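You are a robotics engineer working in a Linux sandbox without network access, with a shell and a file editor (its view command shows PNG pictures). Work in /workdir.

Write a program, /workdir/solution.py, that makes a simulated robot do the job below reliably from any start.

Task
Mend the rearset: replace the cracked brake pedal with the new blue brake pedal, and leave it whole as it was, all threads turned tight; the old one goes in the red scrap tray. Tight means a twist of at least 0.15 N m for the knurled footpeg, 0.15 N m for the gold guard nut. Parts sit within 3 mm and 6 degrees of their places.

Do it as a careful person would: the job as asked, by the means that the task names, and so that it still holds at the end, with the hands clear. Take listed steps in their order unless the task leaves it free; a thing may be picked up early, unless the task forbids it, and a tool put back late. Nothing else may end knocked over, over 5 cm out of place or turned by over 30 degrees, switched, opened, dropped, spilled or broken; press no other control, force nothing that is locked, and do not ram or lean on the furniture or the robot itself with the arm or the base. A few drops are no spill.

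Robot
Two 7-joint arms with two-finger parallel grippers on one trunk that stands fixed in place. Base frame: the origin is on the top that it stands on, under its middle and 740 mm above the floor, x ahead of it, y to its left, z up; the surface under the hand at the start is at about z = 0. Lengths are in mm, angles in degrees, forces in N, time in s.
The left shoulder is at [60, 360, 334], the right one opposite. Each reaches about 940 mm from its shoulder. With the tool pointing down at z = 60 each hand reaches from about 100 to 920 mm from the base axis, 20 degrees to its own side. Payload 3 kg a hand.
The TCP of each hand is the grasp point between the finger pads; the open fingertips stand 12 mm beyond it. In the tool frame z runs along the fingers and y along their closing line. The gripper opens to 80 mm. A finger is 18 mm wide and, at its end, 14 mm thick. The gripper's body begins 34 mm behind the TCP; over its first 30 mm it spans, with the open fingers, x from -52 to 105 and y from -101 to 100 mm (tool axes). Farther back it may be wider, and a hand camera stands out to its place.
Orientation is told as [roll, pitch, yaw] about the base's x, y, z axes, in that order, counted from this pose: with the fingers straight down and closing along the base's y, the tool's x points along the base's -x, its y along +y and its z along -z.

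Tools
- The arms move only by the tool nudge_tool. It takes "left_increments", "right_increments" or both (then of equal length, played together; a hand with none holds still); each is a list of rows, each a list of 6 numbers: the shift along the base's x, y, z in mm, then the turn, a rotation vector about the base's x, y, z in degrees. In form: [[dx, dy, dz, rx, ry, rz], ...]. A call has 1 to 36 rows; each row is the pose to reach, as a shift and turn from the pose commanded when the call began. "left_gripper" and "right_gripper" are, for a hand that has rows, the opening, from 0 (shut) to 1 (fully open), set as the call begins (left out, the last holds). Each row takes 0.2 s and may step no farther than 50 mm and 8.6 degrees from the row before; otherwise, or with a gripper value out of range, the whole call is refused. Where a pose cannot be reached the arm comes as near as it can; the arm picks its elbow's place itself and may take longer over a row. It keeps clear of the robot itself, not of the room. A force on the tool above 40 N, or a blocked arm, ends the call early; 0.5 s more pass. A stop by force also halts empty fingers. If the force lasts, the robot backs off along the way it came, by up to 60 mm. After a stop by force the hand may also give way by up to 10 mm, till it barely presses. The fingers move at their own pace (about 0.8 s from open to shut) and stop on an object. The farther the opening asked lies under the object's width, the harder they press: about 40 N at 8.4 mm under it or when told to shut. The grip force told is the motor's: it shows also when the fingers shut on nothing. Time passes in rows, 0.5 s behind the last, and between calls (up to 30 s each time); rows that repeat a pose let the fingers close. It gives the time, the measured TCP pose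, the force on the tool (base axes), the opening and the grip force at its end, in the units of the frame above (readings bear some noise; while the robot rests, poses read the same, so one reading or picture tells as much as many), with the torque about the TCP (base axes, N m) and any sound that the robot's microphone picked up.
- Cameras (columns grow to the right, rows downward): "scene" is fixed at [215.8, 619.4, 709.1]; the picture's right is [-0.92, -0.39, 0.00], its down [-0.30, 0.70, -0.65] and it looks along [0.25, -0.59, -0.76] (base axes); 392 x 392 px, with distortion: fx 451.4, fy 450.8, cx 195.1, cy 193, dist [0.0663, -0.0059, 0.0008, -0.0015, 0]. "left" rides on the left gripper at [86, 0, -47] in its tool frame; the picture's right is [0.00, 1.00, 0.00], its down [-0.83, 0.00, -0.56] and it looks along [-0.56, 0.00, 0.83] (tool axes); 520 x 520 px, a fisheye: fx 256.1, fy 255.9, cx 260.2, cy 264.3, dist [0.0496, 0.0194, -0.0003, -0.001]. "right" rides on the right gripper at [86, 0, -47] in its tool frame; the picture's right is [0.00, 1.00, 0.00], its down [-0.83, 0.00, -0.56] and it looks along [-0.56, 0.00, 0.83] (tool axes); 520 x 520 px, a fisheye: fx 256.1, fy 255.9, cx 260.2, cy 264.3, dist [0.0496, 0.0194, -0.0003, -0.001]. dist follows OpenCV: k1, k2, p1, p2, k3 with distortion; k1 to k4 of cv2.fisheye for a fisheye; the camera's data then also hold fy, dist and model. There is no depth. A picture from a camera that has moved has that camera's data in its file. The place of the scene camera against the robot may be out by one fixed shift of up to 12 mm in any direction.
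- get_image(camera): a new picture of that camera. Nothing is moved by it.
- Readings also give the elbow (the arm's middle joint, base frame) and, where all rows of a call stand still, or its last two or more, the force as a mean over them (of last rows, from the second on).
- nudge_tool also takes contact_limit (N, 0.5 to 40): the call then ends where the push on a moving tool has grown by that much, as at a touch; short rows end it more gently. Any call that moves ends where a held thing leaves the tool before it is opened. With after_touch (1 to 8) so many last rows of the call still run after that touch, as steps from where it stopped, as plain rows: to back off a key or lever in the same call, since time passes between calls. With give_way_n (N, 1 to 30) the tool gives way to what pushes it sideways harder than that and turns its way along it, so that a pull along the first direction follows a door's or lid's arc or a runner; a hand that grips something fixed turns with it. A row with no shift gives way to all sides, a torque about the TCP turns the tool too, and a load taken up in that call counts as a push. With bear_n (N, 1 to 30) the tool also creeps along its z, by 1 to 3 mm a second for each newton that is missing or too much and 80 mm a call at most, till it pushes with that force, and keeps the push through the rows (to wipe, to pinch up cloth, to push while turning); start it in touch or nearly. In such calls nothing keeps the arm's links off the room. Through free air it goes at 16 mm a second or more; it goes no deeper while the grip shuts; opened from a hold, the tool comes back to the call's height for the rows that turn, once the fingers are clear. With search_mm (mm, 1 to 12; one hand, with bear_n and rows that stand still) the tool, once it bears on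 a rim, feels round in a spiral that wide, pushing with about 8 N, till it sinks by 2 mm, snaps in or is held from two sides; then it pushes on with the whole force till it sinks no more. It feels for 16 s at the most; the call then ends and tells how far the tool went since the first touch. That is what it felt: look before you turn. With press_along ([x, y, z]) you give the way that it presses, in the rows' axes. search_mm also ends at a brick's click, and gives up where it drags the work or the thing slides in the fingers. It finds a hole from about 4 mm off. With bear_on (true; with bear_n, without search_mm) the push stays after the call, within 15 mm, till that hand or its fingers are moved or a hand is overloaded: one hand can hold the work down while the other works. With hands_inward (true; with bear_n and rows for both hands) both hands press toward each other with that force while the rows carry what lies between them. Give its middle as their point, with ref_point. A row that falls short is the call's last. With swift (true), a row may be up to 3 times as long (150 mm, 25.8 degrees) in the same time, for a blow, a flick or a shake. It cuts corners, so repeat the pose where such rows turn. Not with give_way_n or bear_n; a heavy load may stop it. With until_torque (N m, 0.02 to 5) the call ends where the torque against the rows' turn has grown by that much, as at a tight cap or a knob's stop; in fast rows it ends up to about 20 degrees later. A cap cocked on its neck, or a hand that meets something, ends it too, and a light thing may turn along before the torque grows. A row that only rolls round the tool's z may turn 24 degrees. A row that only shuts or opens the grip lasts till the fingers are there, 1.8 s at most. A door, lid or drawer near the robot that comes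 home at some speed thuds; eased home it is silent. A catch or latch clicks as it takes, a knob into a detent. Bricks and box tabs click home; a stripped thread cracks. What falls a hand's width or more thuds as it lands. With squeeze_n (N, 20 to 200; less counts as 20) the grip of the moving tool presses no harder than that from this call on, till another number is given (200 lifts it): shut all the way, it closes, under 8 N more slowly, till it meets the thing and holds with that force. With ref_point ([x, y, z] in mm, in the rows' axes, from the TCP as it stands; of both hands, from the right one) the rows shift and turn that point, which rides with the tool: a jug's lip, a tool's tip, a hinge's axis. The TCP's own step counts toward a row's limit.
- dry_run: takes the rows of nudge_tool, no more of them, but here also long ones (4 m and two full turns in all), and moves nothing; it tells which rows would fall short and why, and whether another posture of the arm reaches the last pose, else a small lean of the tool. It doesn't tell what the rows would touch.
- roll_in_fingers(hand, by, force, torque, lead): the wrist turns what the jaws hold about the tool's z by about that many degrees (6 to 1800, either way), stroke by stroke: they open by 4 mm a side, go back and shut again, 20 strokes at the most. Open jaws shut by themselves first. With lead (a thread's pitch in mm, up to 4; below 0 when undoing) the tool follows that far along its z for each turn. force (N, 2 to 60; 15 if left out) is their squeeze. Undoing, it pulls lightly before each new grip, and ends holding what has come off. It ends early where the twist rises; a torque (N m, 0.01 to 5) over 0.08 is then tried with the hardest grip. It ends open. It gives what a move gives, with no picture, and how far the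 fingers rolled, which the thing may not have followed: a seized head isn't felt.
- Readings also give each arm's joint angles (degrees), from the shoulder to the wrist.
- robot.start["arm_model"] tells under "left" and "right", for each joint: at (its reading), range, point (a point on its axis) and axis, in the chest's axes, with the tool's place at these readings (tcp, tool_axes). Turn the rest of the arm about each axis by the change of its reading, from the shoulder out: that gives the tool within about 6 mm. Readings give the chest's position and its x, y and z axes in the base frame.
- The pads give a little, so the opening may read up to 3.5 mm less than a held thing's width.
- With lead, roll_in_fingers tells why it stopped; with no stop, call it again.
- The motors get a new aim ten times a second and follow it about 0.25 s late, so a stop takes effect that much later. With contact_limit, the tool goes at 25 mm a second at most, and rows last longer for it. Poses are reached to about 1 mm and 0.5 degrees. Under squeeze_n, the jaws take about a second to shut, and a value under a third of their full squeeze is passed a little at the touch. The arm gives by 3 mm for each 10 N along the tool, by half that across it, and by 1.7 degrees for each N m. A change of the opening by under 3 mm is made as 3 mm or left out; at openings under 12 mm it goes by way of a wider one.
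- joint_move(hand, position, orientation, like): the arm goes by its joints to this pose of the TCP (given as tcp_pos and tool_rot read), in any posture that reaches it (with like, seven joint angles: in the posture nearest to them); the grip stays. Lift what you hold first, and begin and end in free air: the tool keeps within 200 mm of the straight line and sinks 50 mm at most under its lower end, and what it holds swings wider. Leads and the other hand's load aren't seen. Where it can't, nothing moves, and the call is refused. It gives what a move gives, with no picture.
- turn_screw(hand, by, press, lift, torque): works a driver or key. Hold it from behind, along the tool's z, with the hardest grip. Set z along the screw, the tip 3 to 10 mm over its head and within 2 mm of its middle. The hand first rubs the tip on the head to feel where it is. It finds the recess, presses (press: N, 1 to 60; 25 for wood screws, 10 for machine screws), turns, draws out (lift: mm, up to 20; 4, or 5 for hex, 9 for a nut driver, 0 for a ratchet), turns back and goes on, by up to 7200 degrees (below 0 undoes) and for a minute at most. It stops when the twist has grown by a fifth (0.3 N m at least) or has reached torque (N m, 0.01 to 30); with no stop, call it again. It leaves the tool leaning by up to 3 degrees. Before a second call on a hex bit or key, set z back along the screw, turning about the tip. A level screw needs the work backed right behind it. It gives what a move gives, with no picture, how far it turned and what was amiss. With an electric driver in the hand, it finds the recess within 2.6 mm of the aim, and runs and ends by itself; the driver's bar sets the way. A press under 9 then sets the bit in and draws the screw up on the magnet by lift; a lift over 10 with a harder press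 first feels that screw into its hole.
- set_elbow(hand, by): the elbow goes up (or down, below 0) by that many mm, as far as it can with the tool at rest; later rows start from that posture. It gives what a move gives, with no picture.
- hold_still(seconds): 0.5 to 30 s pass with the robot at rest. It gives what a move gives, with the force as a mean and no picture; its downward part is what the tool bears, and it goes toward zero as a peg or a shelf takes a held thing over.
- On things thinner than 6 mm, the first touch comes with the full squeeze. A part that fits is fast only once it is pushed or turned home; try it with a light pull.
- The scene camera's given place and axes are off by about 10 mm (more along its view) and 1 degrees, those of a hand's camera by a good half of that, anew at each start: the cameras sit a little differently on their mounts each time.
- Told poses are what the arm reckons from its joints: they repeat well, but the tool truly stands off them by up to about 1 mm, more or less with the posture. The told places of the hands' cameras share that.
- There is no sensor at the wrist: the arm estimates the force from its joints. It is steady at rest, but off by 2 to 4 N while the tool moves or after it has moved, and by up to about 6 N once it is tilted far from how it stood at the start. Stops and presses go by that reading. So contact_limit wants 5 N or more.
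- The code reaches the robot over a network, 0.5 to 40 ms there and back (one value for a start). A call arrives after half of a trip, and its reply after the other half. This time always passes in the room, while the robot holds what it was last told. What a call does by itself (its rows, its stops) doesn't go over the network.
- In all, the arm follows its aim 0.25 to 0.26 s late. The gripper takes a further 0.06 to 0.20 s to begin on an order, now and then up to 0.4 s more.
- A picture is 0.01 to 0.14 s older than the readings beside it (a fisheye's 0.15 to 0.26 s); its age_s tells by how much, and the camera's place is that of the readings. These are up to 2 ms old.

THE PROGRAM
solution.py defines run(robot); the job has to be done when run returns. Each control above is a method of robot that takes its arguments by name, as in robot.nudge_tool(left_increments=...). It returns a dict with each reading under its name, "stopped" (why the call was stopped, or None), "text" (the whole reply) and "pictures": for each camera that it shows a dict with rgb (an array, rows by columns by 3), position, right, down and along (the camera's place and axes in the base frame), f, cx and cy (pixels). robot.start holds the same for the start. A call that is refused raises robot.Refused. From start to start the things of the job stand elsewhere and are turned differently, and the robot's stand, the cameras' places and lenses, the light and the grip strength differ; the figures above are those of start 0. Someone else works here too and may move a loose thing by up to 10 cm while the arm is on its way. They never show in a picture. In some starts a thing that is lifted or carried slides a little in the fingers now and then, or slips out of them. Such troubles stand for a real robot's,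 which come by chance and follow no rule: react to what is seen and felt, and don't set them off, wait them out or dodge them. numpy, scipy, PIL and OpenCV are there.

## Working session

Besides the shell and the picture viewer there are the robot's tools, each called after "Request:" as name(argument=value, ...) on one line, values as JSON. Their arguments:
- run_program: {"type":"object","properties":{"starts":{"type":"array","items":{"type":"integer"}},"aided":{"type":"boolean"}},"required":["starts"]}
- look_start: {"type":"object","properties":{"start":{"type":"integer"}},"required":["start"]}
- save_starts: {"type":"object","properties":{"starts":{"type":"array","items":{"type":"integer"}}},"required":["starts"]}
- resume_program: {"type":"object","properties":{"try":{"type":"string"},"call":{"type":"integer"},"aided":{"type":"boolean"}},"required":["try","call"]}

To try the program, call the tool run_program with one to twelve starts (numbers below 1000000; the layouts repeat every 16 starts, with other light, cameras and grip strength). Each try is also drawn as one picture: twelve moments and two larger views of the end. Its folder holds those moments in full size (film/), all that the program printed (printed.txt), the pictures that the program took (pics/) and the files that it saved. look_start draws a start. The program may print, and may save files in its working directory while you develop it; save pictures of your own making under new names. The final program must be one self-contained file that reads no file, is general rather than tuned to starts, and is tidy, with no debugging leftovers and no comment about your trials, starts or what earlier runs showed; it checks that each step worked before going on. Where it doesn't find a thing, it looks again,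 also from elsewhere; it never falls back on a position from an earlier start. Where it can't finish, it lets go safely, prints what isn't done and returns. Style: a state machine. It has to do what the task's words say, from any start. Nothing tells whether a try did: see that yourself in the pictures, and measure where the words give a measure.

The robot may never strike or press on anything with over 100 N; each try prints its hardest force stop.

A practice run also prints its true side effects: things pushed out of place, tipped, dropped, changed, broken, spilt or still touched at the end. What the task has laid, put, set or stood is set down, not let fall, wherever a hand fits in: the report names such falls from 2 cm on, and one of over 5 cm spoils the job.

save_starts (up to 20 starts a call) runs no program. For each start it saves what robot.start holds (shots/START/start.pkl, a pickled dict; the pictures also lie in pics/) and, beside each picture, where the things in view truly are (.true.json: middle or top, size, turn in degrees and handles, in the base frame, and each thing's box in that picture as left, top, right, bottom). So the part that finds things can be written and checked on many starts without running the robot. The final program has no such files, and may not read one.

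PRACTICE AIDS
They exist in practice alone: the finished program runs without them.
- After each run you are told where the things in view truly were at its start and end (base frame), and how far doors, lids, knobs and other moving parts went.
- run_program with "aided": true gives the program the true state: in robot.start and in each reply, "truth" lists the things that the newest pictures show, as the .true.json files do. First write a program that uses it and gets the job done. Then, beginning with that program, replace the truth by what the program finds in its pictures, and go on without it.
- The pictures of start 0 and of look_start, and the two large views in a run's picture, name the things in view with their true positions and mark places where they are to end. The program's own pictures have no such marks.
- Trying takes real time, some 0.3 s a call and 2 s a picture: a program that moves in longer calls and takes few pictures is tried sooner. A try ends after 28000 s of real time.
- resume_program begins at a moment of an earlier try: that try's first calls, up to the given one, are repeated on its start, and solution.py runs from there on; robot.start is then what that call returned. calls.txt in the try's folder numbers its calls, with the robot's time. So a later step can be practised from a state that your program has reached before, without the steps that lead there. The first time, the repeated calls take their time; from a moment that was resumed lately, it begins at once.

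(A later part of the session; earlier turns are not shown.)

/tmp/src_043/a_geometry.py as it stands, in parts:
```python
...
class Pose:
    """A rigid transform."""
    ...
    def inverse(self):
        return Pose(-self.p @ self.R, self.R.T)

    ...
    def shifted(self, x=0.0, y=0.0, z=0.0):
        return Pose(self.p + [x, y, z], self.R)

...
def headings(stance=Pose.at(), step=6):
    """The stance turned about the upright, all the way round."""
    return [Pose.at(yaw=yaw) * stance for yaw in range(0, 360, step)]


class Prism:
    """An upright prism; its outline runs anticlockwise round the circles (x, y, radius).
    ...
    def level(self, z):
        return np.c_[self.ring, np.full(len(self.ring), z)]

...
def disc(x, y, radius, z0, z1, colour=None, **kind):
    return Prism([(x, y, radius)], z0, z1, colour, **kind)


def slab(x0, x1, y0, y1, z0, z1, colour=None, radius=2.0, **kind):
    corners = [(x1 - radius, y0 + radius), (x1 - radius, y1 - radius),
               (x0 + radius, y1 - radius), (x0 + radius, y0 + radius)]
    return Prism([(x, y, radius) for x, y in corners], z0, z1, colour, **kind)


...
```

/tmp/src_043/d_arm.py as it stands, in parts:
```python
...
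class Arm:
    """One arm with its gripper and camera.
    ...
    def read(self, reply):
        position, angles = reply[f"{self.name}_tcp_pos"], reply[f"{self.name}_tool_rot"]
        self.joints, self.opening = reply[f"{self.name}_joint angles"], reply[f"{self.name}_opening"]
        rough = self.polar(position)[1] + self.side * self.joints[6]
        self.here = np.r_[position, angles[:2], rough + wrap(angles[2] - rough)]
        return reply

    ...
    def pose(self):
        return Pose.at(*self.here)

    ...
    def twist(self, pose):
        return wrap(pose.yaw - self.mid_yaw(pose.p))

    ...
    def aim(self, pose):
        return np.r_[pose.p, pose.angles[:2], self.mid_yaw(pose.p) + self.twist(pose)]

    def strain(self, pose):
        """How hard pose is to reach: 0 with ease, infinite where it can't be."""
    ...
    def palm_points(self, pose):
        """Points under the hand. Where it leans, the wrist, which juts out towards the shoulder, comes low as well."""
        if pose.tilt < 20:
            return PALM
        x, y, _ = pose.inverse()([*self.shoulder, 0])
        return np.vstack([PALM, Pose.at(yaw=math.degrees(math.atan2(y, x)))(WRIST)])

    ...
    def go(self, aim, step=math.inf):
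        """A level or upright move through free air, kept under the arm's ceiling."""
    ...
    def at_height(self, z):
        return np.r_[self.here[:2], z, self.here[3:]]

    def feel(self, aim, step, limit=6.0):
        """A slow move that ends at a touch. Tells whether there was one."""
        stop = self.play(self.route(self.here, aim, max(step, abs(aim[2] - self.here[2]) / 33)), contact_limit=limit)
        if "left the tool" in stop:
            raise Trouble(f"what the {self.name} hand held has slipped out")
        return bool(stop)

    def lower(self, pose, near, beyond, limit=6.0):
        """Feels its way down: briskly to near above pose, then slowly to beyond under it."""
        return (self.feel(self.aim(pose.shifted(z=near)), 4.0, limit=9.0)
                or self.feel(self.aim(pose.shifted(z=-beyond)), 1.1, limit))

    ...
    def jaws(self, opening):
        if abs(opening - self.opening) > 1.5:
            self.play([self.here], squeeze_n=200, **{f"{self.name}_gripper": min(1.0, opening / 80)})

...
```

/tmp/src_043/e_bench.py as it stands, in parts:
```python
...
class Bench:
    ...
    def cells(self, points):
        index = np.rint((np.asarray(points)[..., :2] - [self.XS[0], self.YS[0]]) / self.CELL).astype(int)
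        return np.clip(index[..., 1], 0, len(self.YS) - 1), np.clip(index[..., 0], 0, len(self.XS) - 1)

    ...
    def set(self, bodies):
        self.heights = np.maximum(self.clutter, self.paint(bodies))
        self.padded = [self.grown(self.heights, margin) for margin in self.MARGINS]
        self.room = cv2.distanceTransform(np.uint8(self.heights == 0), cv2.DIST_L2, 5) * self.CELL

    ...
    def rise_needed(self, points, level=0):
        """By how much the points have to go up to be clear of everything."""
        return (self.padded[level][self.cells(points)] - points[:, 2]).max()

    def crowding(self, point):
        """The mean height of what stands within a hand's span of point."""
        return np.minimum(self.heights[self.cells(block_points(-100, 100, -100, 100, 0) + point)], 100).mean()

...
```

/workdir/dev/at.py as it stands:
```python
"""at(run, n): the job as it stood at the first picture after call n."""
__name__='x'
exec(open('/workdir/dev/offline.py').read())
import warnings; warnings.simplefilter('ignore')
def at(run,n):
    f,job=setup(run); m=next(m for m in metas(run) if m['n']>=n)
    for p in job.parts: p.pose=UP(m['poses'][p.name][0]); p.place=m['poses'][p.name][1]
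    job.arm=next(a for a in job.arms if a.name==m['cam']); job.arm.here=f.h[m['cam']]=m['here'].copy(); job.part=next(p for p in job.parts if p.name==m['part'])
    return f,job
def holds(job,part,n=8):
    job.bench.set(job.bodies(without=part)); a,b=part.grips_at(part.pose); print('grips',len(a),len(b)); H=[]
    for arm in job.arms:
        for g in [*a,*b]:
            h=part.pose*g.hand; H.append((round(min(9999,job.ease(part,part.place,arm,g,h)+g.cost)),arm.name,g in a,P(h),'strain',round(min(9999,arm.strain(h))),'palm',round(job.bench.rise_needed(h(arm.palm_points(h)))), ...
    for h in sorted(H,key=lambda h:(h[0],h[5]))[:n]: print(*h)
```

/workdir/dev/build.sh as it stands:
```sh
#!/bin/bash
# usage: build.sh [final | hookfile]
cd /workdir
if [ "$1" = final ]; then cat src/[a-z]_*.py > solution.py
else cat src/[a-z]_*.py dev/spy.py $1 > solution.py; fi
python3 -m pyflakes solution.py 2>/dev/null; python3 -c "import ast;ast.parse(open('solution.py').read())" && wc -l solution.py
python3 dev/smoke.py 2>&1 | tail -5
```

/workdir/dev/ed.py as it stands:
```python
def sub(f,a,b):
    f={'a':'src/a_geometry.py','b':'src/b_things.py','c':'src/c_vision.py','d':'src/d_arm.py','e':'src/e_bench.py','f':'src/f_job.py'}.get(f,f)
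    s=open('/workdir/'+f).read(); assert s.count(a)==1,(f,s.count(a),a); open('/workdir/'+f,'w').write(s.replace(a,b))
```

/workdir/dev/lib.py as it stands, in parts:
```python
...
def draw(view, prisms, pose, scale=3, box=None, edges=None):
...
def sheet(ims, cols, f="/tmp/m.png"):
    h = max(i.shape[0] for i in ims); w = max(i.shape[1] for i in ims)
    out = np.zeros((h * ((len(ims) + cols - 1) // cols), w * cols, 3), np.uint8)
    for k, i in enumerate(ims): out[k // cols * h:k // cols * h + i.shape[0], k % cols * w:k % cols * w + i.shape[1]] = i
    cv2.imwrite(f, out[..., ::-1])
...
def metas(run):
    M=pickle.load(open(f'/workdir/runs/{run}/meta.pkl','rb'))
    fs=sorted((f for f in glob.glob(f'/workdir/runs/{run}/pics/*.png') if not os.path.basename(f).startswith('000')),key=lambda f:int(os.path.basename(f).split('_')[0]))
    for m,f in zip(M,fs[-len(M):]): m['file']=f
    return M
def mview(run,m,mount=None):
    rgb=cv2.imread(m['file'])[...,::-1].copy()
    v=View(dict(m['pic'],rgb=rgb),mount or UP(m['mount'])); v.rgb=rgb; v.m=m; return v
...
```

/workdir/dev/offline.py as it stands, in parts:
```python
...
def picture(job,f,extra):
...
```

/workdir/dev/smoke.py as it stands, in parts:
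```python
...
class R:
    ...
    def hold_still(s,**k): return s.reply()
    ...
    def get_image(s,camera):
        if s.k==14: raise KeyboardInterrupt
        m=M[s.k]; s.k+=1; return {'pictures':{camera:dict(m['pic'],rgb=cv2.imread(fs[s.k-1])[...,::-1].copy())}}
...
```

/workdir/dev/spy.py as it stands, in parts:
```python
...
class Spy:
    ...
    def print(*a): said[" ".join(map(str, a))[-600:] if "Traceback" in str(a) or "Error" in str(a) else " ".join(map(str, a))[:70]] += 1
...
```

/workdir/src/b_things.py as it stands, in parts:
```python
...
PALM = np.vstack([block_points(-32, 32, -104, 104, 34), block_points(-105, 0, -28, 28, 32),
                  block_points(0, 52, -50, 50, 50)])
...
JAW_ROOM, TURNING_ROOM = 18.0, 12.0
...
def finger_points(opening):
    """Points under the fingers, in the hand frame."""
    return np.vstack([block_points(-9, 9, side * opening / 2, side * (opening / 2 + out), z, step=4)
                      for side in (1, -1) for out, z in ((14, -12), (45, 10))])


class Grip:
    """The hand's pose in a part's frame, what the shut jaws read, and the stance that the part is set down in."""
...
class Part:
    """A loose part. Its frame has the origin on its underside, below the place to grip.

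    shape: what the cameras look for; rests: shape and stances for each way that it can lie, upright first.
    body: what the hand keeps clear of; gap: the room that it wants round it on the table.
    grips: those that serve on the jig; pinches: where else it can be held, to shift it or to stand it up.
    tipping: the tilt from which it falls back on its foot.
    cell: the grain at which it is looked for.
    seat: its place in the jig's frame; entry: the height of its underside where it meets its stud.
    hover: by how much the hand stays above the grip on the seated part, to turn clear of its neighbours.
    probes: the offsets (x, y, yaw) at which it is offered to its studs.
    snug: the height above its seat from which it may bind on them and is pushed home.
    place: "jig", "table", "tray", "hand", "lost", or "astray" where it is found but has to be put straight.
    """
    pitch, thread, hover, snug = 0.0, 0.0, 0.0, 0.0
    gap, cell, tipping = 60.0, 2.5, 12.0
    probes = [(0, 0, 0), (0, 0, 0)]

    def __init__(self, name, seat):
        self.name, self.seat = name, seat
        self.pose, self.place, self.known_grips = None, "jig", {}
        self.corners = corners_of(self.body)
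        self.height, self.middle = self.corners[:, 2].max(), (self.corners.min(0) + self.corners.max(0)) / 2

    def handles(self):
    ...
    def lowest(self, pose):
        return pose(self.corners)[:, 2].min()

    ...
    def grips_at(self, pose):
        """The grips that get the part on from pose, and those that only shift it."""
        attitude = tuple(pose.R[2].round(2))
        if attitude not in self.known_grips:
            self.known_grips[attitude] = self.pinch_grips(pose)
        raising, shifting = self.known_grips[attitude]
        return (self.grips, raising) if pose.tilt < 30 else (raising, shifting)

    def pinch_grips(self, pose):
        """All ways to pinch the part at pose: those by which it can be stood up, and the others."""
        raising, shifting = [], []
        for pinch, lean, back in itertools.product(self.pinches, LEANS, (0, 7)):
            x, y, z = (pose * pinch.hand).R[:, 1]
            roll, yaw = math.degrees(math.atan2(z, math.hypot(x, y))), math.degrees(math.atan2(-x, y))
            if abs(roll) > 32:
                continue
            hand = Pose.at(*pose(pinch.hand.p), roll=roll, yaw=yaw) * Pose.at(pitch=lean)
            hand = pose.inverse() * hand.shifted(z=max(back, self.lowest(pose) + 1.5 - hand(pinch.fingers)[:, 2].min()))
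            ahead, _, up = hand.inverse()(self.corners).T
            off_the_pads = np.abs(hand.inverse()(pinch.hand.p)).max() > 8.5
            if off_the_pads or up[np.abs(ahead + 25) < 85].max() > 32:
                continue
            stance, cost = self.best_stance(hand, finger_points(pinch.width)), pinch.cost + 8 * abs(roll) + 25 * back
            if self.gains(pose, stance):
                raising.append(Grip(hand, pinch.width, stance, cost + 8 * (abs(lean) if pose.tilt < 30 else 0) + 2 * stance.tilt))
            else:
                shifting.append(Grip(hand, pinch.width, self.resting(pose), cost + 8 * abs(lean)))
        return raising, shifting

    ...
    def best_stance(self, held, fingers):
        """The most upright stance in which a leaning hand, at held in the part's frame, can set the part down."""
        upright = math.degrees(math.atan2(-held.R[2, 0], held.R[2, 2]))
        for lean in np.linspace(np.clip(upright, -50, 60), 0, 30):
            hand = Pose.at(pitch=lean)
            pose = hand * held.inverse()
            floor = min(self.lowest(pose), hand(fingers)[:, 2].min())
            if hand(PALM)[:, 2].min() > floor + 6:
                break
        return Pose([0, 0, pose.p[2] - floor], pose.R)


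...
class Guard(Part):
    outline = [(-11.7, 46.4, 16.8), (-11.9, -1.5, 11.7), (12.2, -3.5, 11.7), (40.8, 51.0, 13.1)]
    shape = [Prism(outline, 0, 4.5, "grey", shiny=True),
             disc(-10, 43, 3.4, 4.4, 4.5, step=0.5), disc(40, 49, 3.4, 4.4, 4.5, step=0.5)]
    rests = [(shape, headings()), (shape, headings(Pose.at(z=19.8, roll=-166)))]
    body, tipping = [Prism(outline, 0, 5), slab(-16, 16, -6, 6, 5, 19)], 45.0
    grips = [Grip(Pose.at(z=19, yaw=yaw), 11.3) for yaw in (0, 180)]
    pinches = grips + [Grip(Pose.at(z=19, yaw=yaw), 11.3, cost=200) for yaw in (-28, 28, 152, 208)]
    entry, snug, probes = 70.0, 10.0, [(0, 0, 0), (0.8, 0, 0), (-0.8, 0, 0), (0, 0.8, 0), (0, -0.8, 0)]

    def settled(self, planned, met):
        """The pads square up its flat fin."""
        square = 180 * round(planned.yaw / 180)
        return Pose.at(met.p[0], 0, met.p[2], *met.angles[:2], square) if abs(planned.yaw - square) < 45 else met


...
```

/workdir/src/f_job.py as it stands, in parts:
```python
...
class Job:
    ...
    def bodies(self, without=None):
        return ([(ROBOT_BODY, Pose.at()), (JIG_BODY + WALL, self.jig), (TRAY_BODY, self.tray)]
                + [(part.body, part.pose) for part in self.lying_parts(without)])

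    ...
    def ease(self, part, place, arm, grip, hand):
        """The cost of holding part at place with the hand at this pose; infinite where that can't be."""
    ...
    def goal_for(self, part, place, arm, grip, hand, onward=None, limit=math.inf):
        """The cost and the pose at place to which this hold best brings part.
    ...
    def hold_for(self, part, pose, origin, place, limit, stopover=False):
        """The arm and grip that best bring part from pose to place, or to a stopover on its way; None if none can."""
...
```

```bash
cd /workdir && cat dev/lib.py | head -40; cat > /tmp/t1.py <<'EOF'
exec(open('/workdir/dev/at.py').read())
f,job=at('025_start2',406)
g=job.parts[3]; g.pose=Pose.at(407.65,-205.05,19.8,-166,0,-17.3); g.place='astray'
ring=g.body[0].level(2.25)
for yaw in np.arange(56,68,2):
    n=Pose.at(yaw=yaw).R[:,1]; s=ring@n; print(yaw, round(s.max()-s.min(),1), ring[s.argmax()].round(1), ring[s.argmin()].round(1))
for lean in (-35,-30,-25,-20,-10,0):
  for yaw in (61,241):
    pinch=Grip(Pose.at(5.8,36.7,2,yaw=yaw),73.6)
    x,y,z=(g.pose*pinch.hand).R[:,1]
    roll,ya=math.degrees(math.atan2(z,math.hypot(x,y))),math.degrees(math.atan2(-x,y))
    for r in (roll,0):
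        hand=Pose.at(*g.pose(pinch.hand.p),roll=r,yaw=ya)*Pose.at(pitch=lean)
        hand=hand.shifted(z=0.5-hand(finger_points(80))[:,2].min())
        h=g.pose.inverse()*hand
        c=h.inverse()([[-26.4,54.5,0],[-26.4,54.5,4.5],[38,18.9,2]])
        ahead,_,up=h.inverse()(g.corners).T
        out=[]
        for l in (60,70,75,80):
            H=Pose.at(pitch=l); p=H*h.inverse(); fl=g.lowest(p)
            out.append((l,round(p.tilt),round(-fl),round(H(PALM)[:,2].min()-fl),round(H(disc(0,0,80,0,0,step=15).level(170))[:,2].min()-fl)))
        print(lean,yaw,'roll',round(r,1),'tcpz',hand.p[2].round(1),'palm',hand(PALM)[:,2].min().round(1),'contacts',c[:,[0,2]].round(1).tolist(),'up',up.max().round(1),out)
EOF
python3 /tmp/t1.py
```

```text
import pickle,time,glob,os,sys
exec(''.join(open(f).read() for f in sorted(glob.glob('/workdir/src/[a-z]_*.py'))))
np.set_printoptions(suppress=True,linewidth=200)
def load(f,m=None):
    d=pickle.load(open(f,'rb')); v=View(d['pic'],m or Pose.at()); v.d=d; v.rgb=d['pic']['rgb']; return v
def draw(view, prisms, pose, scale=3, box=None, edges=None):
    im = cv2.resize(view.rgb, None, fx=scale, fy=scale, interpolation=cv2.INTER_CUBIC); allp = []
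    for pr in prisms:
        uv = view.project(pose(pr.silhouette(pose.inverse()(view.camera.p))[0])); allp.append(uv)
        for p in (uv + 0.5) * scale - 0.5: cv2.circle(im, tuple(np.round(p).astype(int).tolist()), 0 if scale<3 else 1, (255, 255, 0), -1)
    if edges is not None:
        for p in (edges + 0.5) * scale - 0.5: cv2.circle(im, tuple(np.round(p).astype(int).tolist()), 0, (0, 255, 255), -1)
    if box:
        a = np.vstack(allp); c = np.clip((a.min(0) + a.max(0)) / 2, box / 2, 520 - box / 2); x, y = ((c - box / 2) * scale).astype(int)
        im = im[y:y + int(box * scale), x:x + int(box * scale)]
    return im[::-1, ::-1]
def sheet(ims, cols, f="/tmp/m.png"):
    h = max(i.shape[0] for i in ims); w = max(i.shape[1] for i in ims)
    out = np.zeros((h * ((len(ims) + cols - 1) // cols), w * cols, 3), np.uint8)
    for k, i in enumerate(ims): out[k // cols * h:k // cols * h + i.shape[0], k % cols * w:k % cols * w + i.shape[1]] = i
    cv2.imwrite(f, out[..., ::-1])
def P(p): return p and '(%s %s)'%(p.p.round(2),p.angles.round(2))
def UP(v): return None if v is None else Pose.at(*v)
def metas(run):
    M=pickle.load(open(f'/workdir/runs/{run}/meta.pkl','rb'))
    fs=sorted((f for f in glob.glob(f'/workdir/runs/{run}/pics/*.png') if not os.path.basename(f).startswith('000')),key=lambda f:int(os.path.basename(f).split('_')[0]))
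    for m,f in zip(M,fs[-len(M):]): m['file']=f
    return M
def mview(run,m,mount=None):
    rgb=cv2.imread(m['file'])[...,::-1].copy()
    v=View(dict(m['pic'],rgb=rgb),mount or UP(m['mount'])); v.rgb=rgb; v.m=m; return v
def cal(run):
    out={}
    for l in open(f'/workdir/runs/{run}/log.txt'):
        if l.startswith('   cal'):
            n=l.split()[1]; a,b=eval(l[l.index('['):].replace('] [','],[')); out[n]=(UP(a),UP(b))
    return out
56 76.2 [-25.9  55.4   2.2] [ 21.7 -10.3   2.2]
58 75.2 [-25.9  55.4   2.2] [22.5 -9.1  2.2]
60 74.1 [-26.6  54.1   2.2] [22.5 -9.1  2.2]
62 74.1 [-26.6  54.1   2.2] [52.4 44.9  2.2]
64 75.1 [-26.6  54.1   2.2] [52.4 44.9  2.2]
66 76.0 [-27.2  52.8   2.2] [53.  46.3  2.2]
-35 61 roll -6.7 tcpz 21.7 palm -15.3 contacts [[-6.4, -8.5], [-8.2, -12.7], [-7.3, -10.3]] up 7.9 [(60, 97, 52, 32, 68), (70, 87, 50, 19, 33), (75, 82, 49, 12, 16), (80, 77, 47, 5, -2)]
-35 61 roll 0 tcpz 15.5 palm -18.5 contacts [[-5.4, -7.1], [-7.1, -11.2], [-1.3, -1.8]] up 15.4 [(60, 97, 53, 33, 69), (70, 87, 52, 20, 35), (75, 82, 51, 14, 18), (80, 77, 50, 8, 1)]
-35 241 roll 6.7 tcpz 21.7 palm -15.3 contacts [[-5.8, -9.0], [-9.1, -12.0], [-7.2, -10.4]] up 30.4 [(60, 73, 40, 20, 56), (70, 63, 35, 4, 18), (75, 58, 33, -5, -1), (80, 53, 30, -13, -20)]
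-35 241 roll 0 tcpz 15.5 palm -18.5 contacts [[-4.8, -7.5], [-8.1, -10.5], [-1.2, -1.8]] up 35.6 [(60, 73, 41, 21, 57), (70, 63, 38, 6, 21), (75, 58, 36, -2, 2), (80, 53, 33, -9, -16)]
-30 61 roll -6.7 tcpz 21.6 palm -6.3 contacts [[-5.6, -9.0], [-7.0, -13.3], [-6.3, -10.9]] up 4.0 [(60, 102, 53, 33, 69), (70, 92, 52, 20, 35), (75, 87, 50, 13, 17), (80, 82, 49, 7, 0)]
-30 61 roll 0 tcpz 15.4 palm -9.4 contacts [[-4.7, -7.4], [-6.1, -11.7], [-1.1, -1.8]] up 12.0 [(60, 102, 53, 33, 69), (70, 92, 53, 21, 36), (75, 87, 52, 15, 19), (80, 82, 51, 9, 2)]
-30 241 roll 6.7 tcpz 21.6 palm -6.3 contacts [[-5.0, -9.4], [-8.0, -12.7], [-6.2, -10.9]] up 26.7 [(60, 78, 42, 22, 58), (70, 68, 38, 6, 21), (75, 63, 35, -2, 2), (80, 58, 33, -10, -17)]
-30 241 roll 0 tcpz 15.4 palm -9.4 contacts [[-4.1, -7.8], [-7.1, -11.1], [-1.0, -1.8]] up 32.3 [(60, 78, 42, 22, 58), (70, 68, 39, 8, 22), (75, 63, 38, 0, 5), (80, 58, 36, -7, -13)]
-25 61 roll -6.7 tcpz 21.4 palm 2.9 contacts [[-4.7, -9.2], [-5.7, -13.6], [-5.3, -11.2]] up 0.1 [(60, 107, 53, 33, 69), (70, 97, 53, 21, 35), (75, 92, 52, 14, 18), (80, 87, 50, 8, 1)]
-25 61 roll 0 tcpz 15.2 palm -0.2 contacts [[-4.0, -7.6], [-4.9, -12.0], [-0.8, -1.7]] up 8.5 [(60, 107, 53, 33, 68), (70, 97, 53, 21, 36), (75, 92, 53, 15, 19), (80, 87, 52, 10, 3)]
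-25 241 roll 6.7 tcpz 21.4 palm 2.9 contacts [[-4.0, -9.6], [-6.8, -13.2], [-5.2, -11.2]] up 22.9 [(60, 83, 44, 24, 59), (70, 73, 40, 8, 23), (75, 68, 38, 1, 5), (80, 63, 36, -7, -14)]
-25 241 roll 0 tcpz 15.2 palm -0.2 contacts [[-3.3, -7.9], [-6.0, -11.5], [-0.8, -1.7]] up 28.8 [(60, 83, 43, 23, 58), (70, 73, 41, 9, 24), (75, 68, 40, 2, 6), (80, 63, 38, -5, -11)]
-20 61 roll -6.7 tcpz 21.1 palm 12.0 contacts [[-3.8, -9.3], [-4.4, -13.8], [-4.2, -11.3]] up -3.6 [(60, 112, 53, 33, 69), (70, 102, 53, 21, 36), (75, 97, 53, 15, 19), (80, 92, 52, 9, 2)]
-20 61 roll 0 tcpz 14.9 palm 9.0 contacts [[-3.2, -7.6], [-3.8, -12.0], [-0.6, -1.5]] up 5.3 [(60, 112, 52, 32, 67), (70, 102, 53, 21, 36), (75, 97, 53, 16, 20), (80, 92, 53, 10, 3)]
-20 241 roll 6.7 tcpz 21.1 palm 12.0 contacts [[-3.1, -9.6], [-5.5, -13.4], [-4.1, -11.3]] up 19.1 [(60, 88, 45, 25, 60), (70, 78, 42, 10, 25), (75, 73, 40, 3, 7), (80, 68, 38, -4, -11)]
-20 241 roll 0 tcpz 14.9 palm 9.0 contacts [[-2.5, -7.9], [-4.9, -11.6], [-0.5, -1.5]] up 25.2 [(60, 88, 43, 23, 59), (70, 78, 42, 10, 25), (75, 73, 41, 4, 8), (80, 68, 40, -3, -10)]
-10 61 roll -6.7 tcpz 20.1 palm 30.0 contacts [[-2.0, -8.9], [-1.8, -13.4], [-2.0, -10.9]] up -6.7 [(60, 122, 53, 33, 68), (70, 112, 53, 21, 36), (75, 107, 53, 16, 20), (80, 102, 53, 11, 4)]
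-10 61 roll 0 tcpz 13.9 palm 27.2 contacts [[-1.6, -7.1], [-1.5, -11.6], [-0.1, -0.6]] up 2.7 [(60, 122, 51, 30, 66), (70, 112, 52, 20, 35), (75, 107, 53, 15, 19), (80, 102, 53, 11, 4)]
-10 241 roll 6.7 tcpz 20.1 palm 30.0 contacts [[-1.2, -9.0], [-2.9, -13.2], [-1.9, -10.9]] up 11.3 [(60, 98, 46, 26, 62), (70, 88, 45, 13, 27), (75, 83, 43, 6, 10), (80, 78, 42, -1, -7)]
-10 241 roll 0 tcpz 13.9 palm 27.2 contacts [[-0.9, -7.2], [-2.6, -11.4], [-0.1, -0.6]] up 17.9 [(60, 98, 43, 23, 59), (70, 88, 43, 11, 26), (75, 83, 43, 5, 9), (80, 78, 42, -1, -7)]
0 61 roll -6.7 tcpz 18.8 palm 40.3 contacts [[-0.4, -7.7], [0.6, -12.1], [-0.0, -9.7]] up 3.7 [(60, 132, 51, 31, 67), (70, 122, 52, 21, 35), (75, 117, 52, 15, 19), (80, 112, 52, 10, 3)]
0 61 roll 0 tcpz 12.5 palm 44.5 contacts [[-0.4, -5.9], [0.6, -10.3], [-0.0, 0.8]] up 11.0 [(60, 132, 48, 28, 64), (70, 122, 50, 18, 33), (75, 117, 51, 13, 17), (80, 112, 51, 9, 2)]
0 241 roll 6.7 tcpz 18.8 palm 40.3 contacts [[0.4, -7.7], [-0.6, -12.1], [0.0, -9.7]] up 3.7 [(60, 108, 46, 26, 62), (70, 98, 46, 14, 29), (75, 93, 45, 8, 12), (80, 88, 44, 2, -5)]
0 241 roll 0 tcpz 12.5 palm 44.5 contacts [[0.4, -5.9], [-0.6, -10.3], [0.0, 0.8]] up 11.0 [(60, 107, 42, 22, 58), (70, 98, 43, 11, 26), (75, 93, 43, 6, 10), (80, 88, 43, 0, -7)]
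```

```bash
cd /workdir && cat src/a_geometry.py src/b_things.py src/c_vision.py src/d_arm.py > solution.py && cat > dev/x_flip.py <<'EOF'

def run(robot):
    np.set_printoptions(suppress=True)
    arm = Arm(robot, "right")
    def tell(tag):
        r = robot.hold_still(seconds=0.5)
        print(tag, r["right_tcp_pos"], r["right_tool_rot"], r["right_force"], r["right_opening"], np.round(r["right_joint angles"]))
    def truth(cam="right"):
        r = robot.get_image(camera=cam)
        for t in r.get("truth", []):
            if "centre" in t and "heel" in t["name"]: print("   ", t["centre"], t["yaw"], t["tilt"], t["foot_top_z"]); break
    pose = Pose.at(407.65, -205.05, 19.8, -166, 0, -17.3)
    pinch = Pose.at(5.8, 36.7, 2, yaw=241)
    x, y, z = (pose * pinch).R[:, 1]
    ya = math.degrees(math.atan2(-x, y))
    hand = Pose.at(*pose(pinch.p), yaw=ya) * Pose.at(pitch=-21)
    hand = hand.shifted(z=0.5 - hand(finger_points(80))[:, 2].min())
    print(hand.p, hand.angles, arm.twist(hand), arm.strain(hand))
    arm.jaws(80)
    arm.go(arm.aim(hand.shifted(z=140))); arm.go(arm.aim(hand.shifted(z=40)))
    t = arm.lower(hand, 8, 4); tell(f"low {t}"); truth()
    arm.jaws(0); tell("shut"); truth()
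    arm.feel(arm.at_height(40), 2, limit=15); tell("up"); truth()
    arm.go(arm.at_height(130))
    best = []
    for yaw in range(0, 360, 15):
        end = Pose.at(400, -230, 42, pitch=70, yaw=yaw)
        best.append((arm.strain(end), round(end(arm.palm_points(end))[:, 2].min()), yaw, round(arm.twist(end))))
    print([b for b in best if b[0] < 999 and b[1] > 0])
EOF
cat dev/x_flip.py >> solution.py
```

```text
(no output)
```

Request:
resume_program(try="025_start2", call=402, aided=true)

```text
start 2: the program ran to its end; ended at 738 s after 14 calls; force stops 0; side effects: rs guard is still touched; picture: runs/043_start2/film.png
truly, at the start (base frame, mm): blue brake pedal middle [314.0, -302.0, 23.0], turned 114.0 degrees; heel guard middle [286.0, 1.0, 64.0], turned -85.0 degrees; knurled footpeg middle [263.0, -52.0, 87.0], turned -85.0 degrees; gold guard nut middle [302.0, 26.0, 66.0], turned -85.0 degrees; gold guard nut middle [313.0, -23.0, 66.0], turned -85.0 degrees; cracked brake pedal middle [262.0, -91.0, 53.0], turned -85.0 degrees; red scrap tray top [301.0, 193.0, 4.0], turned -85.0 degrees; awning silicone spray can middle [700.0, -494.0, 107.0], turned -85.0 degrees; rearset leaflet middle [606.0, 44.0, 133.0], turned -76.0 degrees; awning degreaser can middle [613.0, 462.0, 107.0], turned -85.0 degrees; awning copper paste tin middle [581.0, -510.0, 34.0], turned -85.0 degrees; steel drip pan middle [526.0, -510.0, 10.0], turned -85.0 degrees
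truly, at the end (base frame, mm): blue brake pedal middle [314.0, -302.0, 23.0], turned 114.0 degrees; heel guard middle [413.0, -230.0, 120.0], turned -18.0 degrees; knurled footpeg middle [482.0, -150.0, 40.0], turned 16.0 degrees; gold guard nut middle [441.0, -310.0, 8.0], turned 153.0 degrees; cracked brake pedal middle [262.0, -91.0, 53.0], turned -84.0 degrees; red scrap tray top [301.0, 193.0, 4.0], turned -85.0 degrees; steel drip pan middle [526.0, -510.0, 10.0], turned -85.0 degrees; awning copper paste tin middle [581.0, -510.0, 34.0], turned -85.0 degrees; rearset leaflet middle [606.0, 44.0, 133.0], turned -76.0 degrees; awning silicone spray can middle [700.0, -494.0, 107.0], turned -85.0 degrees; awning degreaser can middle [613.0, 462.0, 107.0], turned -85.0 degrees
[ 402.74202003 -240.31171105   14.92827666] [  0.         -21.         -79.02669391] -143.2763090933072 60.270873862926294
low True [403.0, -240.4, 14.9] [0.0, -21.1, -78.9] [-0.3, -1.8, 1.2] 79.6 [-96. -33. 135. 155.  24.  12.  97.]
    [414.0, -230.0, 5.0] -18.0 166 [-14.0, 23.0]
shut [403.0, -240.4, 14.9] [0.0, -21.1, -78.9] [-0.3, -2.0, 1.1] 72.2 [-96. -34. 135. 155.  24.  12.  97.]
    [414.0, -230.0, 5.0] -18.0 166 [-14.0, 23.0]
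up [402.4, -240.7, 40.2] [0.0, -21.1, -78.9] [-0.3, -3.4, -0.5] 72.2 [-88. -30. 126. 157.  21.  16.  98.]
    [413.0, -230.0, 30.0] -18.0 166 [12.0, 49.0]
[(179.70314560826785, 10, 0, -66), (187.27610814752302, 10, 15, -51), (186.3847140847164, 10, 30, -36), (177.0489736327179, 10, 45, -21), (159.48038548498357, 10, 60, -6), (134.08737973646805, 10, 75, 9), (101.48876451587472, 10, 90, 24), (62.54262357103045, 10, 105, 39), (18.406940060670536, 10, 120, 54), (101.30813216046818, 3, 135, 69), (68.9629853312037, 10, 285, -141), (97.12299123055297, 10, 300, -126), (119.82045886571359, 10, 315, -111), (140.04347675351426, 10, 330, -96), (163.83683929727965, 10, 345, -81)]
```

```bash
cd /workdir && python3 - <<'EOF'
exec(open('dev/ed.py').read())
sub('b', "    tipping: the tilt from which it falls back on its foot.\n", "    tipping: the tilt from which it falls back on its foot; leaning: how far the hand may lean to get it there.\n")
sub('b', "    gap, cell, tipping = 60.0, 2.5, 12.0\n", "    gap, cell, tipping, leaning = 60.0, 2.5, 12.0, 60.0\n")
sub('b', "np.clip(upright, -50, 60)", "np.clip(upright, -50, self.leaning)")
sub('b', "    body, tipping = [Prism(outline, 0, 5), slab(-16, 16, -6, 6, 5, 19)], 45.0\n", "    body, tipping, leaning = [Prism(outline, 0, 5), slab(-16, 16, -6, 6, 5, 19)], 80.0, 72.0\n")
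sub('b', """    pinches = grips + [Grip(Pose.at(z=19, yaw=yaw), 11.3, cost=200) for yaw in (-28, 28, 152, 208)]
""", """    pinches = (grips + [Grip(Pose.at(z=19, yaw=yaw), 11.3, cost=200) for yaw in (-28, 28, 152, 208)]
               + [Grip(Pose.at(5.8, 36.7, 2, roll=roll, yaw=yaw), 72.5) for roll, yaw in ((-7, 61), (7, 241))])
""")
EOF
cat > /tmp/t1.py <<'EOF'
exec(open('/workdir/dev/at.py').read())
for run,n,pose in (('025_start2',406,Pose.at(407.65,-205.05,19.8,-166,0,-17.3)),('032_start59',273,Pose.at(280.45, 92.36, 25.33, -162.74, -10.25, -109.55))):
    f,job=at(run,n)
    g=job.parts[3]; g.pose=pose; g.place='astray'
    holds(job,g,10)
    for limit,aside in itertools.product(job.LIMITS,(False,True)):
        t=time.time(); h=job.hold_for(g,g.pose,g.place,'table',limit,aside)
        print(limit,aside,h and (h[0].name,P(g.pose*h[1].hand),round(h[1].stance.tilt)),round(time.time()-t,1))
        if h:
            for ch in [('table',)] if not aside else [('table','table',l) for l in job.LIMITS]:
                c,goal=job.goal_for(g,ch[0],h[0],h[1],g.pose*h[1].hand,*ch[1:]); print('   ',ch,round(min(c,9999)),goal and P(goal*h[1].hand),round(time.time()-t,1))
EOF
python3 /tmp/t1.py
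```

```text
grips 2 18
223 right False ([ 402.74 -240.31   14.98] [ -0.11  15.   -77.57]) strain 42 palm -26 fing -1 c 121 st 166
296 right False ([ 402.74 -240.31   15.98] [  0.11   0.   102.46]) strain 0 palm -3 fing -4 c 176 st 166
296 left False ([ 402.74 -240.31   15.98] [ -0.11   0.   -77.54]) strain 0 palm -3 fing -4 c 176 st 166
314 left False ([ 402.74 -240.31   14.98] [ -0.11  15.   -77.57]) strain 134 palm -26 fing -1 c 121 st 166
338 right False ([ 402.74 -240.31   15.98] [ -0.11   0.   -77.54]) strain 42 palm -3 fing -4 c 176 st 166
345 right False ([ 402.74 -240.31   15.96] [ -0.12  30.   -77.6 ]) strain 44 palm -16 fing -1 c 241 st 166
398 right False ([ 402.74 -240.31   15.98] [ -0.11  15.   -77.57]) strain 42 palm -27 fing -2 c 296 st 166
448 right False ([ 402.74 -240.31   16.  ] [ -0.14  42.   -77.63]) strain 51 palm -2 fing -1 c 337 st 166
489 left False ([ 402.74 -240.31   15.98] [ -0.11  15.   -77.57]) strain 134 palm -27 fing -2 c 296 st 166
520 right False ([ 402.74 -240.31   15.98] [ -0.12  30.   -77.6 ]) strain 44 palm -16 fing -1 c 416 st 166
320 False None 0.0
320 True ('right', '([ 402.74 -240.31   14.98] [ -0.11  15.   -77.57])', 166) 0.1
    ('table', 'table', 320) 506 ([ 574.39 -347.48   15.53] [ -0.11  15.   -47.57]) 0.1
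    ('table', 'table', 640) 493 ([ 544.2  -349.92   15.53] [ -0.11  15.   -62.57]) 0.2
    ('table', 'table', inf) 493 ([ 544.2  -349.92   15.53] [ -0.11  15.   -62.57]) 0.2
640 False None 0.0
640 True ('right', '([ 402.74 -240.31   14.98] [ -0.11  15.   -77.57])', 166) 0.1
    ('table', 'table', 320) 506 ([ 574.39 -347.48   15.53] [ -0.11  15.   -47.57]) 0.1
    ('table', 'table', 640) 493 ([ 544.2  -349.92   15.53] [ -0.11  15.   -62.57]) 0.2
    ('table', 'table', inf) 493 ([ 544.2  -349.92   15.53] [ -0.11  15.   -62.57]) 0.3
inf False None 0.0
inf True ('right', '([ 402.74 -240.31   14.98] [ -0.11  15.   -77.57])', 166) 0.1
    ('table', 'table', 320) 506 ([ 574.39 -347.48   15.53] [ -0.11  15.   -47.57]) 0.1
    ('table', 'table', 640) 493 ([ 544.2  -349.92   15.53] [ -0.11  15.   -62.57]) 0.2
    ('table', 'table', inf) 493 ([ 544.2  -349.92   15.53] [ -0.11  15.   -62.57]) 0.2
grips 0 0
320 False None 0.0
320 True None 0.0
640 False None 0.0
640 True None 0.0
inf False None 0.0
inf True None 0.0
```

```bash
cd /workdir && python3 - <<'EOF'
exec(open('dev/ed.py').read())
sub('b', "[Grip(Pose.at(5.8, 36.7, 2, roll=roll, yaw=yaw), 72.5) for roll, yaw in ((-7, 61), (7, 241))])", "[Grip(Pose.at(5.8, 36.7, 2, yaw=yaw), 72.5) for yaw in (61, 241)])")
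sub('b', """            if abs(roll) > 32:
                continue
""", """            if abs(roll) > 32:
                continue
            if pinch.width > 60 and abs(roll) < 18:  # jaws so far apart reach down to the table only when level
                roll = 0
""")
EOF
cat >> /tmp/t1.py <<'EOF'
    a,b=g.grips_at(g.pose)
    for gr in a:
        for arm in job.arms:
            h=g.pose*gr.hand
            c,goal=job.goal_for(g,'table',arm,gr,h)
            print(arm.name,P(h),round(gr.cost),round(gr.stance.tilt),job.ease(g,'astray',arm,gr,h),arm.strain(h),job.bench.rise_needed(h(PALM)).round(),'->',c,goal and P(goal*gr.hand))
EOF
sed -i 's/holds(job,g,10)/holds(job,g,3)/' /tmp/t1.py; python3 /tmp/t1.py | grep -v "^    ('"
```

```text
grips 2 18
226 right False ([ 402.74 -240.31   14.87] [  0.    15.   -79.03]) strain 46 palm -25 fing -1 c 120 st 166
295 right False ([ 402.74 -240.31   15.98] [  0.     0.   100.97]) strain 0 palm -3 fing -4 c 175 st 166
295 left False ([ 402.74 -240.31   15.98] [  0.     0.   -79.03]) strain 0 palm -3 fing -4 c 175 st 166
320 False None 0.0
320 True ('right', '([ 402.74 -240.31   14.87] [  0.    15.   -79.03])', 166) 0.1
640 False None 0.0
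640 True ('right', '([ 402.74 -240.31   14.87] [  0.    15.   -79.03])', 166) 0.1
inf False None 0.0
inf True ('right', '([ 402.74 -240.31   14.87] [  0.    15.   -79.03])', 166) 0.1
right ([ 402.74 -240.31   15.31] [  0.   -20.   -79.03]) 151 76 inf 59.21724801073918 11.0 -> 751.5158767703413 ([ 529.97 -334.26   41.6 ] [  0.  72. 105.])
left ([ 402.74 -240.31   15.31] [  0.   -20.   -79.03]) 151 76 inf 0 11.0 -> 857.5624438372106 ([ 544.26 -280.03   41.6 ] [   0.   72. -165.])
right ([ 402.74 -240.31   15.98] [  0.   -20.   -79.03]) 326 76 inf 59.21724801073918 10.0 -> 888.8090002010279 ([ 509.8  -333.61   41.58] [  0.  72. 105.])
left ([ 402.74 -240.31   15.98] [  0.   -20.   -79.03]) 326 76 inf 0 10.0 -> 857.1568880773401 ([ 543.61 -280.2    41.58] [   0.   72. -165.])
grips 2 16
9999 right False ([245.31  96.36  13.77] [   0.      0.   -170.55]) strain 0 palm 24 fing 70 c 0 st 160
9999 right False ([245.31  96.36  20.77] [   0.      0.   -170.55]) strain 0 palm 17 fing 63 c 175 st 160
9999 right False ([245.31  96.36  14.68] [   0.     15.   -170.55]) strain 0 palm 20 fing 68 c 120 st 160
320 False None 0.0
320 True None 0.0
640 False None 0.0
640 True None 0.0
inf False None 0.0
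inf True None 0.0
right ([245.31  96.36  15.11] [   0.    -20.   -170.55]) 156 78 inf 39.00254344480254 30.0 -> 1331.4753760364486 ([ 413.12 -379.93   42.21] [ -0.  72. 105.])
left ([245.31  96.36  15.11] [   0.    -20.   -170.55]) 156 78 inf 46.09579316839938 30.0 -> 1395.5158884407188 ([ 270.07 -243.12   42.21] [ 0. 72. 15.])
right ([245.31  96.36  20.77] [   0.    -20.   -170.55]) 331 78 inf 39.00254344480254 25.0 -> 1386.222310219559 ([ 411.66 -374.47   42.02] [ -0.  72. 105.])
left ([245.31  96.36  20.77] [   0.    -20.   -170.55]) 331 78 inf 46.09579316839955 25.0 -> 1467.0661356581568 ([ 275.53 -261.66   42.02] [ 0. 72. 15.])
```

```bash
cd /workdir && cat > /tmp/t2.py <<'EOF'
exec(open('/workdir/dev/at.py').read())
run,n,pose='032_start59',273,Pose.at(280.45, 92.36, 25.33, -162.74, -10.25, -109.55)
f,job=at(run,n); g=job.parts[3]; g.pose=pose; g.place='astray'
ims=[draw(mview(run,m),g.body,pose,2,240) for m in metas(run) if m['n'] in (273,276)]
g.place='lost'; im=picture(job,f,[(g.body,pose,(255,0,0))]); g.place='astray'
sheet(ims+[cv2.resize(im[60:300,130:370],None,fx=2,fy=2)],3)
job.bench.set(job.bodies(without=g)); part=g
corners = part.pose(part.corners); middle, tip = part.pose(part.middle), Grip(Pose.at(), -JAW_ROOM)
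for heading, length in itertools.product(headings(step=20), (90,)):
    way = heading([1, 0, 0]); ahead, across, _ = heading.inverse()(corners - middle).T
    start = np.r_[(middle + way * (ahead[np.abs(across) < 15].min() - 20))[:2], part.lowest(part.pose) + 20]
    gain = job.bench.crowding(middle) - job.bench.crowding(middle + length * way)
    swept = np.vstack([corners + step * way for step in range(15, length + 1, 15)])
    print(round(heading.yaw),start.round(),gain.round(1),(job.bench.heights[job.bench.cells(swept)] > swept[:, 2] + 4).sum())
print((job.bench.heights[job.bench.cells(corners)] > corners[:, 2] + 4).sum(),len(corners))
EOF
python3 /tmp/t2.py
```

```text
0 [188.  85.  19.] 3.7 192
20 [188.  60.  19.] 3.6 200
40 [202.  39.  19.] 6.4 218
60 [225.  31.  19.] 9.9 243
80 [247.  36.  19.] 8.9 233
100 [263.  42.  19.] 9.6 217
120 [280.  44.  19.] 11.7 255
140 [297.  50.  19.] 9.7 210
160 [309.  65.  19.] 9.0 181
180 [317.  85.  19.] 7.5 42
-160 [318. 107.  19.] 4.9 181
-140 [307. 127.  19.] 2.0 383
-120 [287. 138.  19.] -4.4 512
-100 [267. 147.  19.] -6.4 677
-80 [244. 153.  19.] -6.3 725
-60 [221. 145.  19.] -4.3 598
-40 [205. 128.  19.] -0.4 384
-20 [199. 105.  19.] 0.1 240
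35 158
```

View /tmp/m.png

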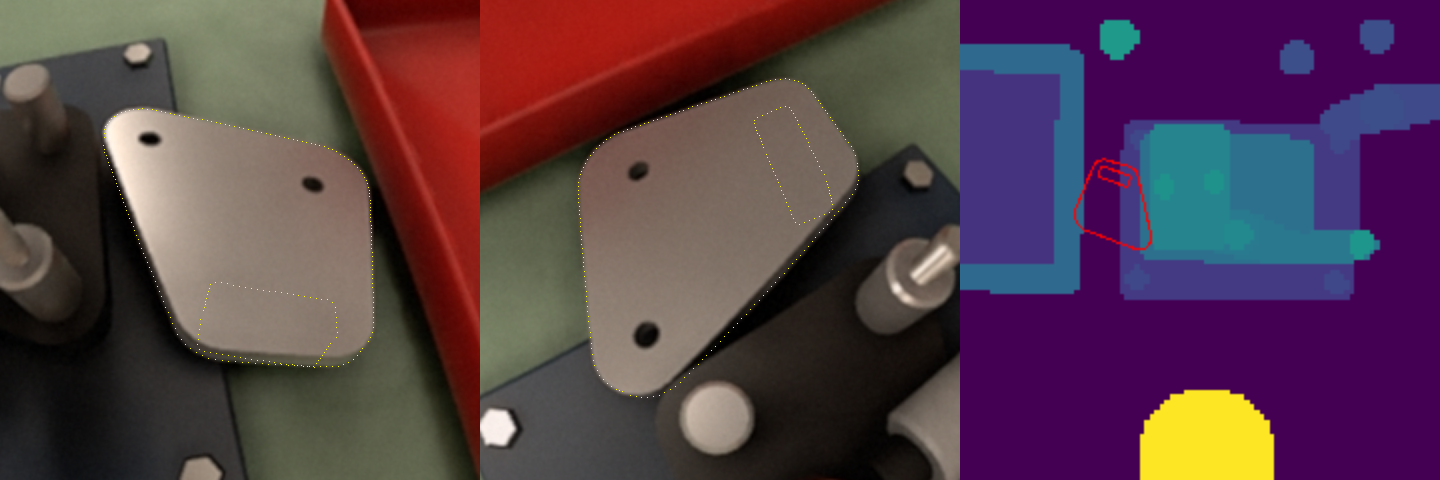

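```bash
cd /workdir && python3 dev/mkresume.py 025_start2 402 200 && dev/build.sh dev/h_resume.py; cat dev/lg.sh
```

```text
1604 solution.py
smoke ok
#!/bin/bash
# compact view of a log on stdin
sed -E -e 's/stopped in row ([0-9]+) \((left|right) hand\): /S\1 /; s/the force on the tool changed by as much as was asked.*/touch/; s/\[|\]|,|\x27//g; s/ nudg//; s/squeeze_n: 200 //; s/contact_limit/cl/; s/-0\.0 /0 /g; s/\.0\b//g; s/ +/ /g' | cut -c1-${1:-230}
```

Request:
resume_program(try="025_start2", call=402, aided=true)

```text
start 2: the program ran to its end; ended at 922 s after 119 calls; force stops 0; side effects: none; picture: runs/044_start2/film.png
truly, at the start (base frame, mm): blue brake pedal middle [314.0, -302.0, 23.0], turned 114.0 degrees; heel guard middle [286.0, 1.0, 64.0], turned -85.0 degrees; knurled footpeg middle [263.0, -52.0, 87.0], turned -85.0 degrees; gold guard nut middle [302.0, 26.0, 66.0], turned -85.0 degrees; gold guard nut middle [313.0, -23.0, 66.0], turned -85.0 degrees; cracked brake pedal middle [262.0, -91.0, 53.0], turned -85.0 degrees; red scrap tray top [301.0, 193.0, 4.0], turned -85.0 degrees; awning silicone spray can middle [700.0, -494.0, 107.0], turned -85.0 degrees; rearset leaflet middle [606.0, 44.0, 133.0], turned -76.0 degrees; awning degreaser can middle [613.0, 462.0, 107.0], turned -85.0 degrees; awning copper paste tin middle [581.0, -510.0, 34.0], turned -85.0 degrees; steel drip pan middle [526.0, -510.0, 10.0], turned -85.0 degrees
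truly, at the end (base frame, mm): blue brake pedal middle [314.0, -302.0, 23.0], turned 114.0 degrees; heel guard middle [669.0, -362.0, 5.0], turned 12.0 degrees; knurled footpeg middle [482.0, -150.0, 40.0], turned 16.0 degrees; gold guard nut middle [441.0, -310.0, 8.0], turned 153.0 degrees; gold guard nut middle [401.0, -11.0, 8.0], turned -22.0 degrees; cracked brake pedal middle [262.0, -91.0, 53.0], turned -84.0 degrees; red scrap tray top [301.0, 193.0, 4.0], turned -85.0 degrees; awning silicone spray can middle [700.0, -494.0, 107.0], turned -85.0 degrees; awning copper paste tin middle [581.0, -510.0, 34.0], turned -85.0 degrees; steel drip pan middle [526.0, -510.0, 10.0], turned -85.0 degrees; awning degreaser can middle [613.0, 462.0, 107.0], turned -85.0 degrees; rearset leaflet middle [606.0, 44.0, 133.0], turned -76.0 degrees
carry: right arm stopped in row 3 (right hand): held thing lef | dev stop
```

```bash
cd /workdir && grep -E "^[A-Z]|  T |   = " runs/044_start2/log.txt | grep -A2 -E "^(CARRY|RELEASE|TROUBLE|SHOVE)" | grep -v "^--" | dev/lg.sh 200 | head -50
```

```text
CARRY heel guard t=747
 = right heel guard hand pose 407.74 -205.23 19.8 -166 0 -17.39 grip 5.8 35.34 -3.45 173.41 -2.6 62.74 aside goal 561 -314.49 20.35 -166 0 12.61 table cpu 0.1
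 T heel 578 -332 38 12 tilt 167 20 57 inhand -5.8 12. -11.9 60.9
RELEASE heel guard t=755
 T heel 578 -333 5 12 tilt 166 -14 23 inhand 6.1 12.5 -55.1 61.5
VERIFY heel guard t=757
CARRY heel guard t=786
TROUBLE the right arm S3 the held thing left the tool
 T heel 645 -376 9 -1 tilt 164 -13 32 inhand 30.6 35.4 -115.7 48.4
RECOVER heel guard t=787
SHOVE heel guard t=803
 T heel 669 -362 5 12 tilt 166 -14 23 inhand -13.4 58.1 -52.7 72
SEARCH heel guard t=824
SHOVE heel guard t=835
 T heel 669 -362 5 12 tilt 166 -14 23 inhand -27.9 59.9 -46.5 92
SEARCH heel guard t=853
SHOVE heel guard t=864
 T heel 669 -362 5 12 tilt 166 -14 23 inhand -28.1 60.3 -47. 92
SEARCH heel guard t=882
SHOVE heel guard t=894
 T heel 669 -362 5 12 tilt 166 -14 23 inhand -7.8 60.3 -53.8 71.9
SEARCH heel guard t=911
```

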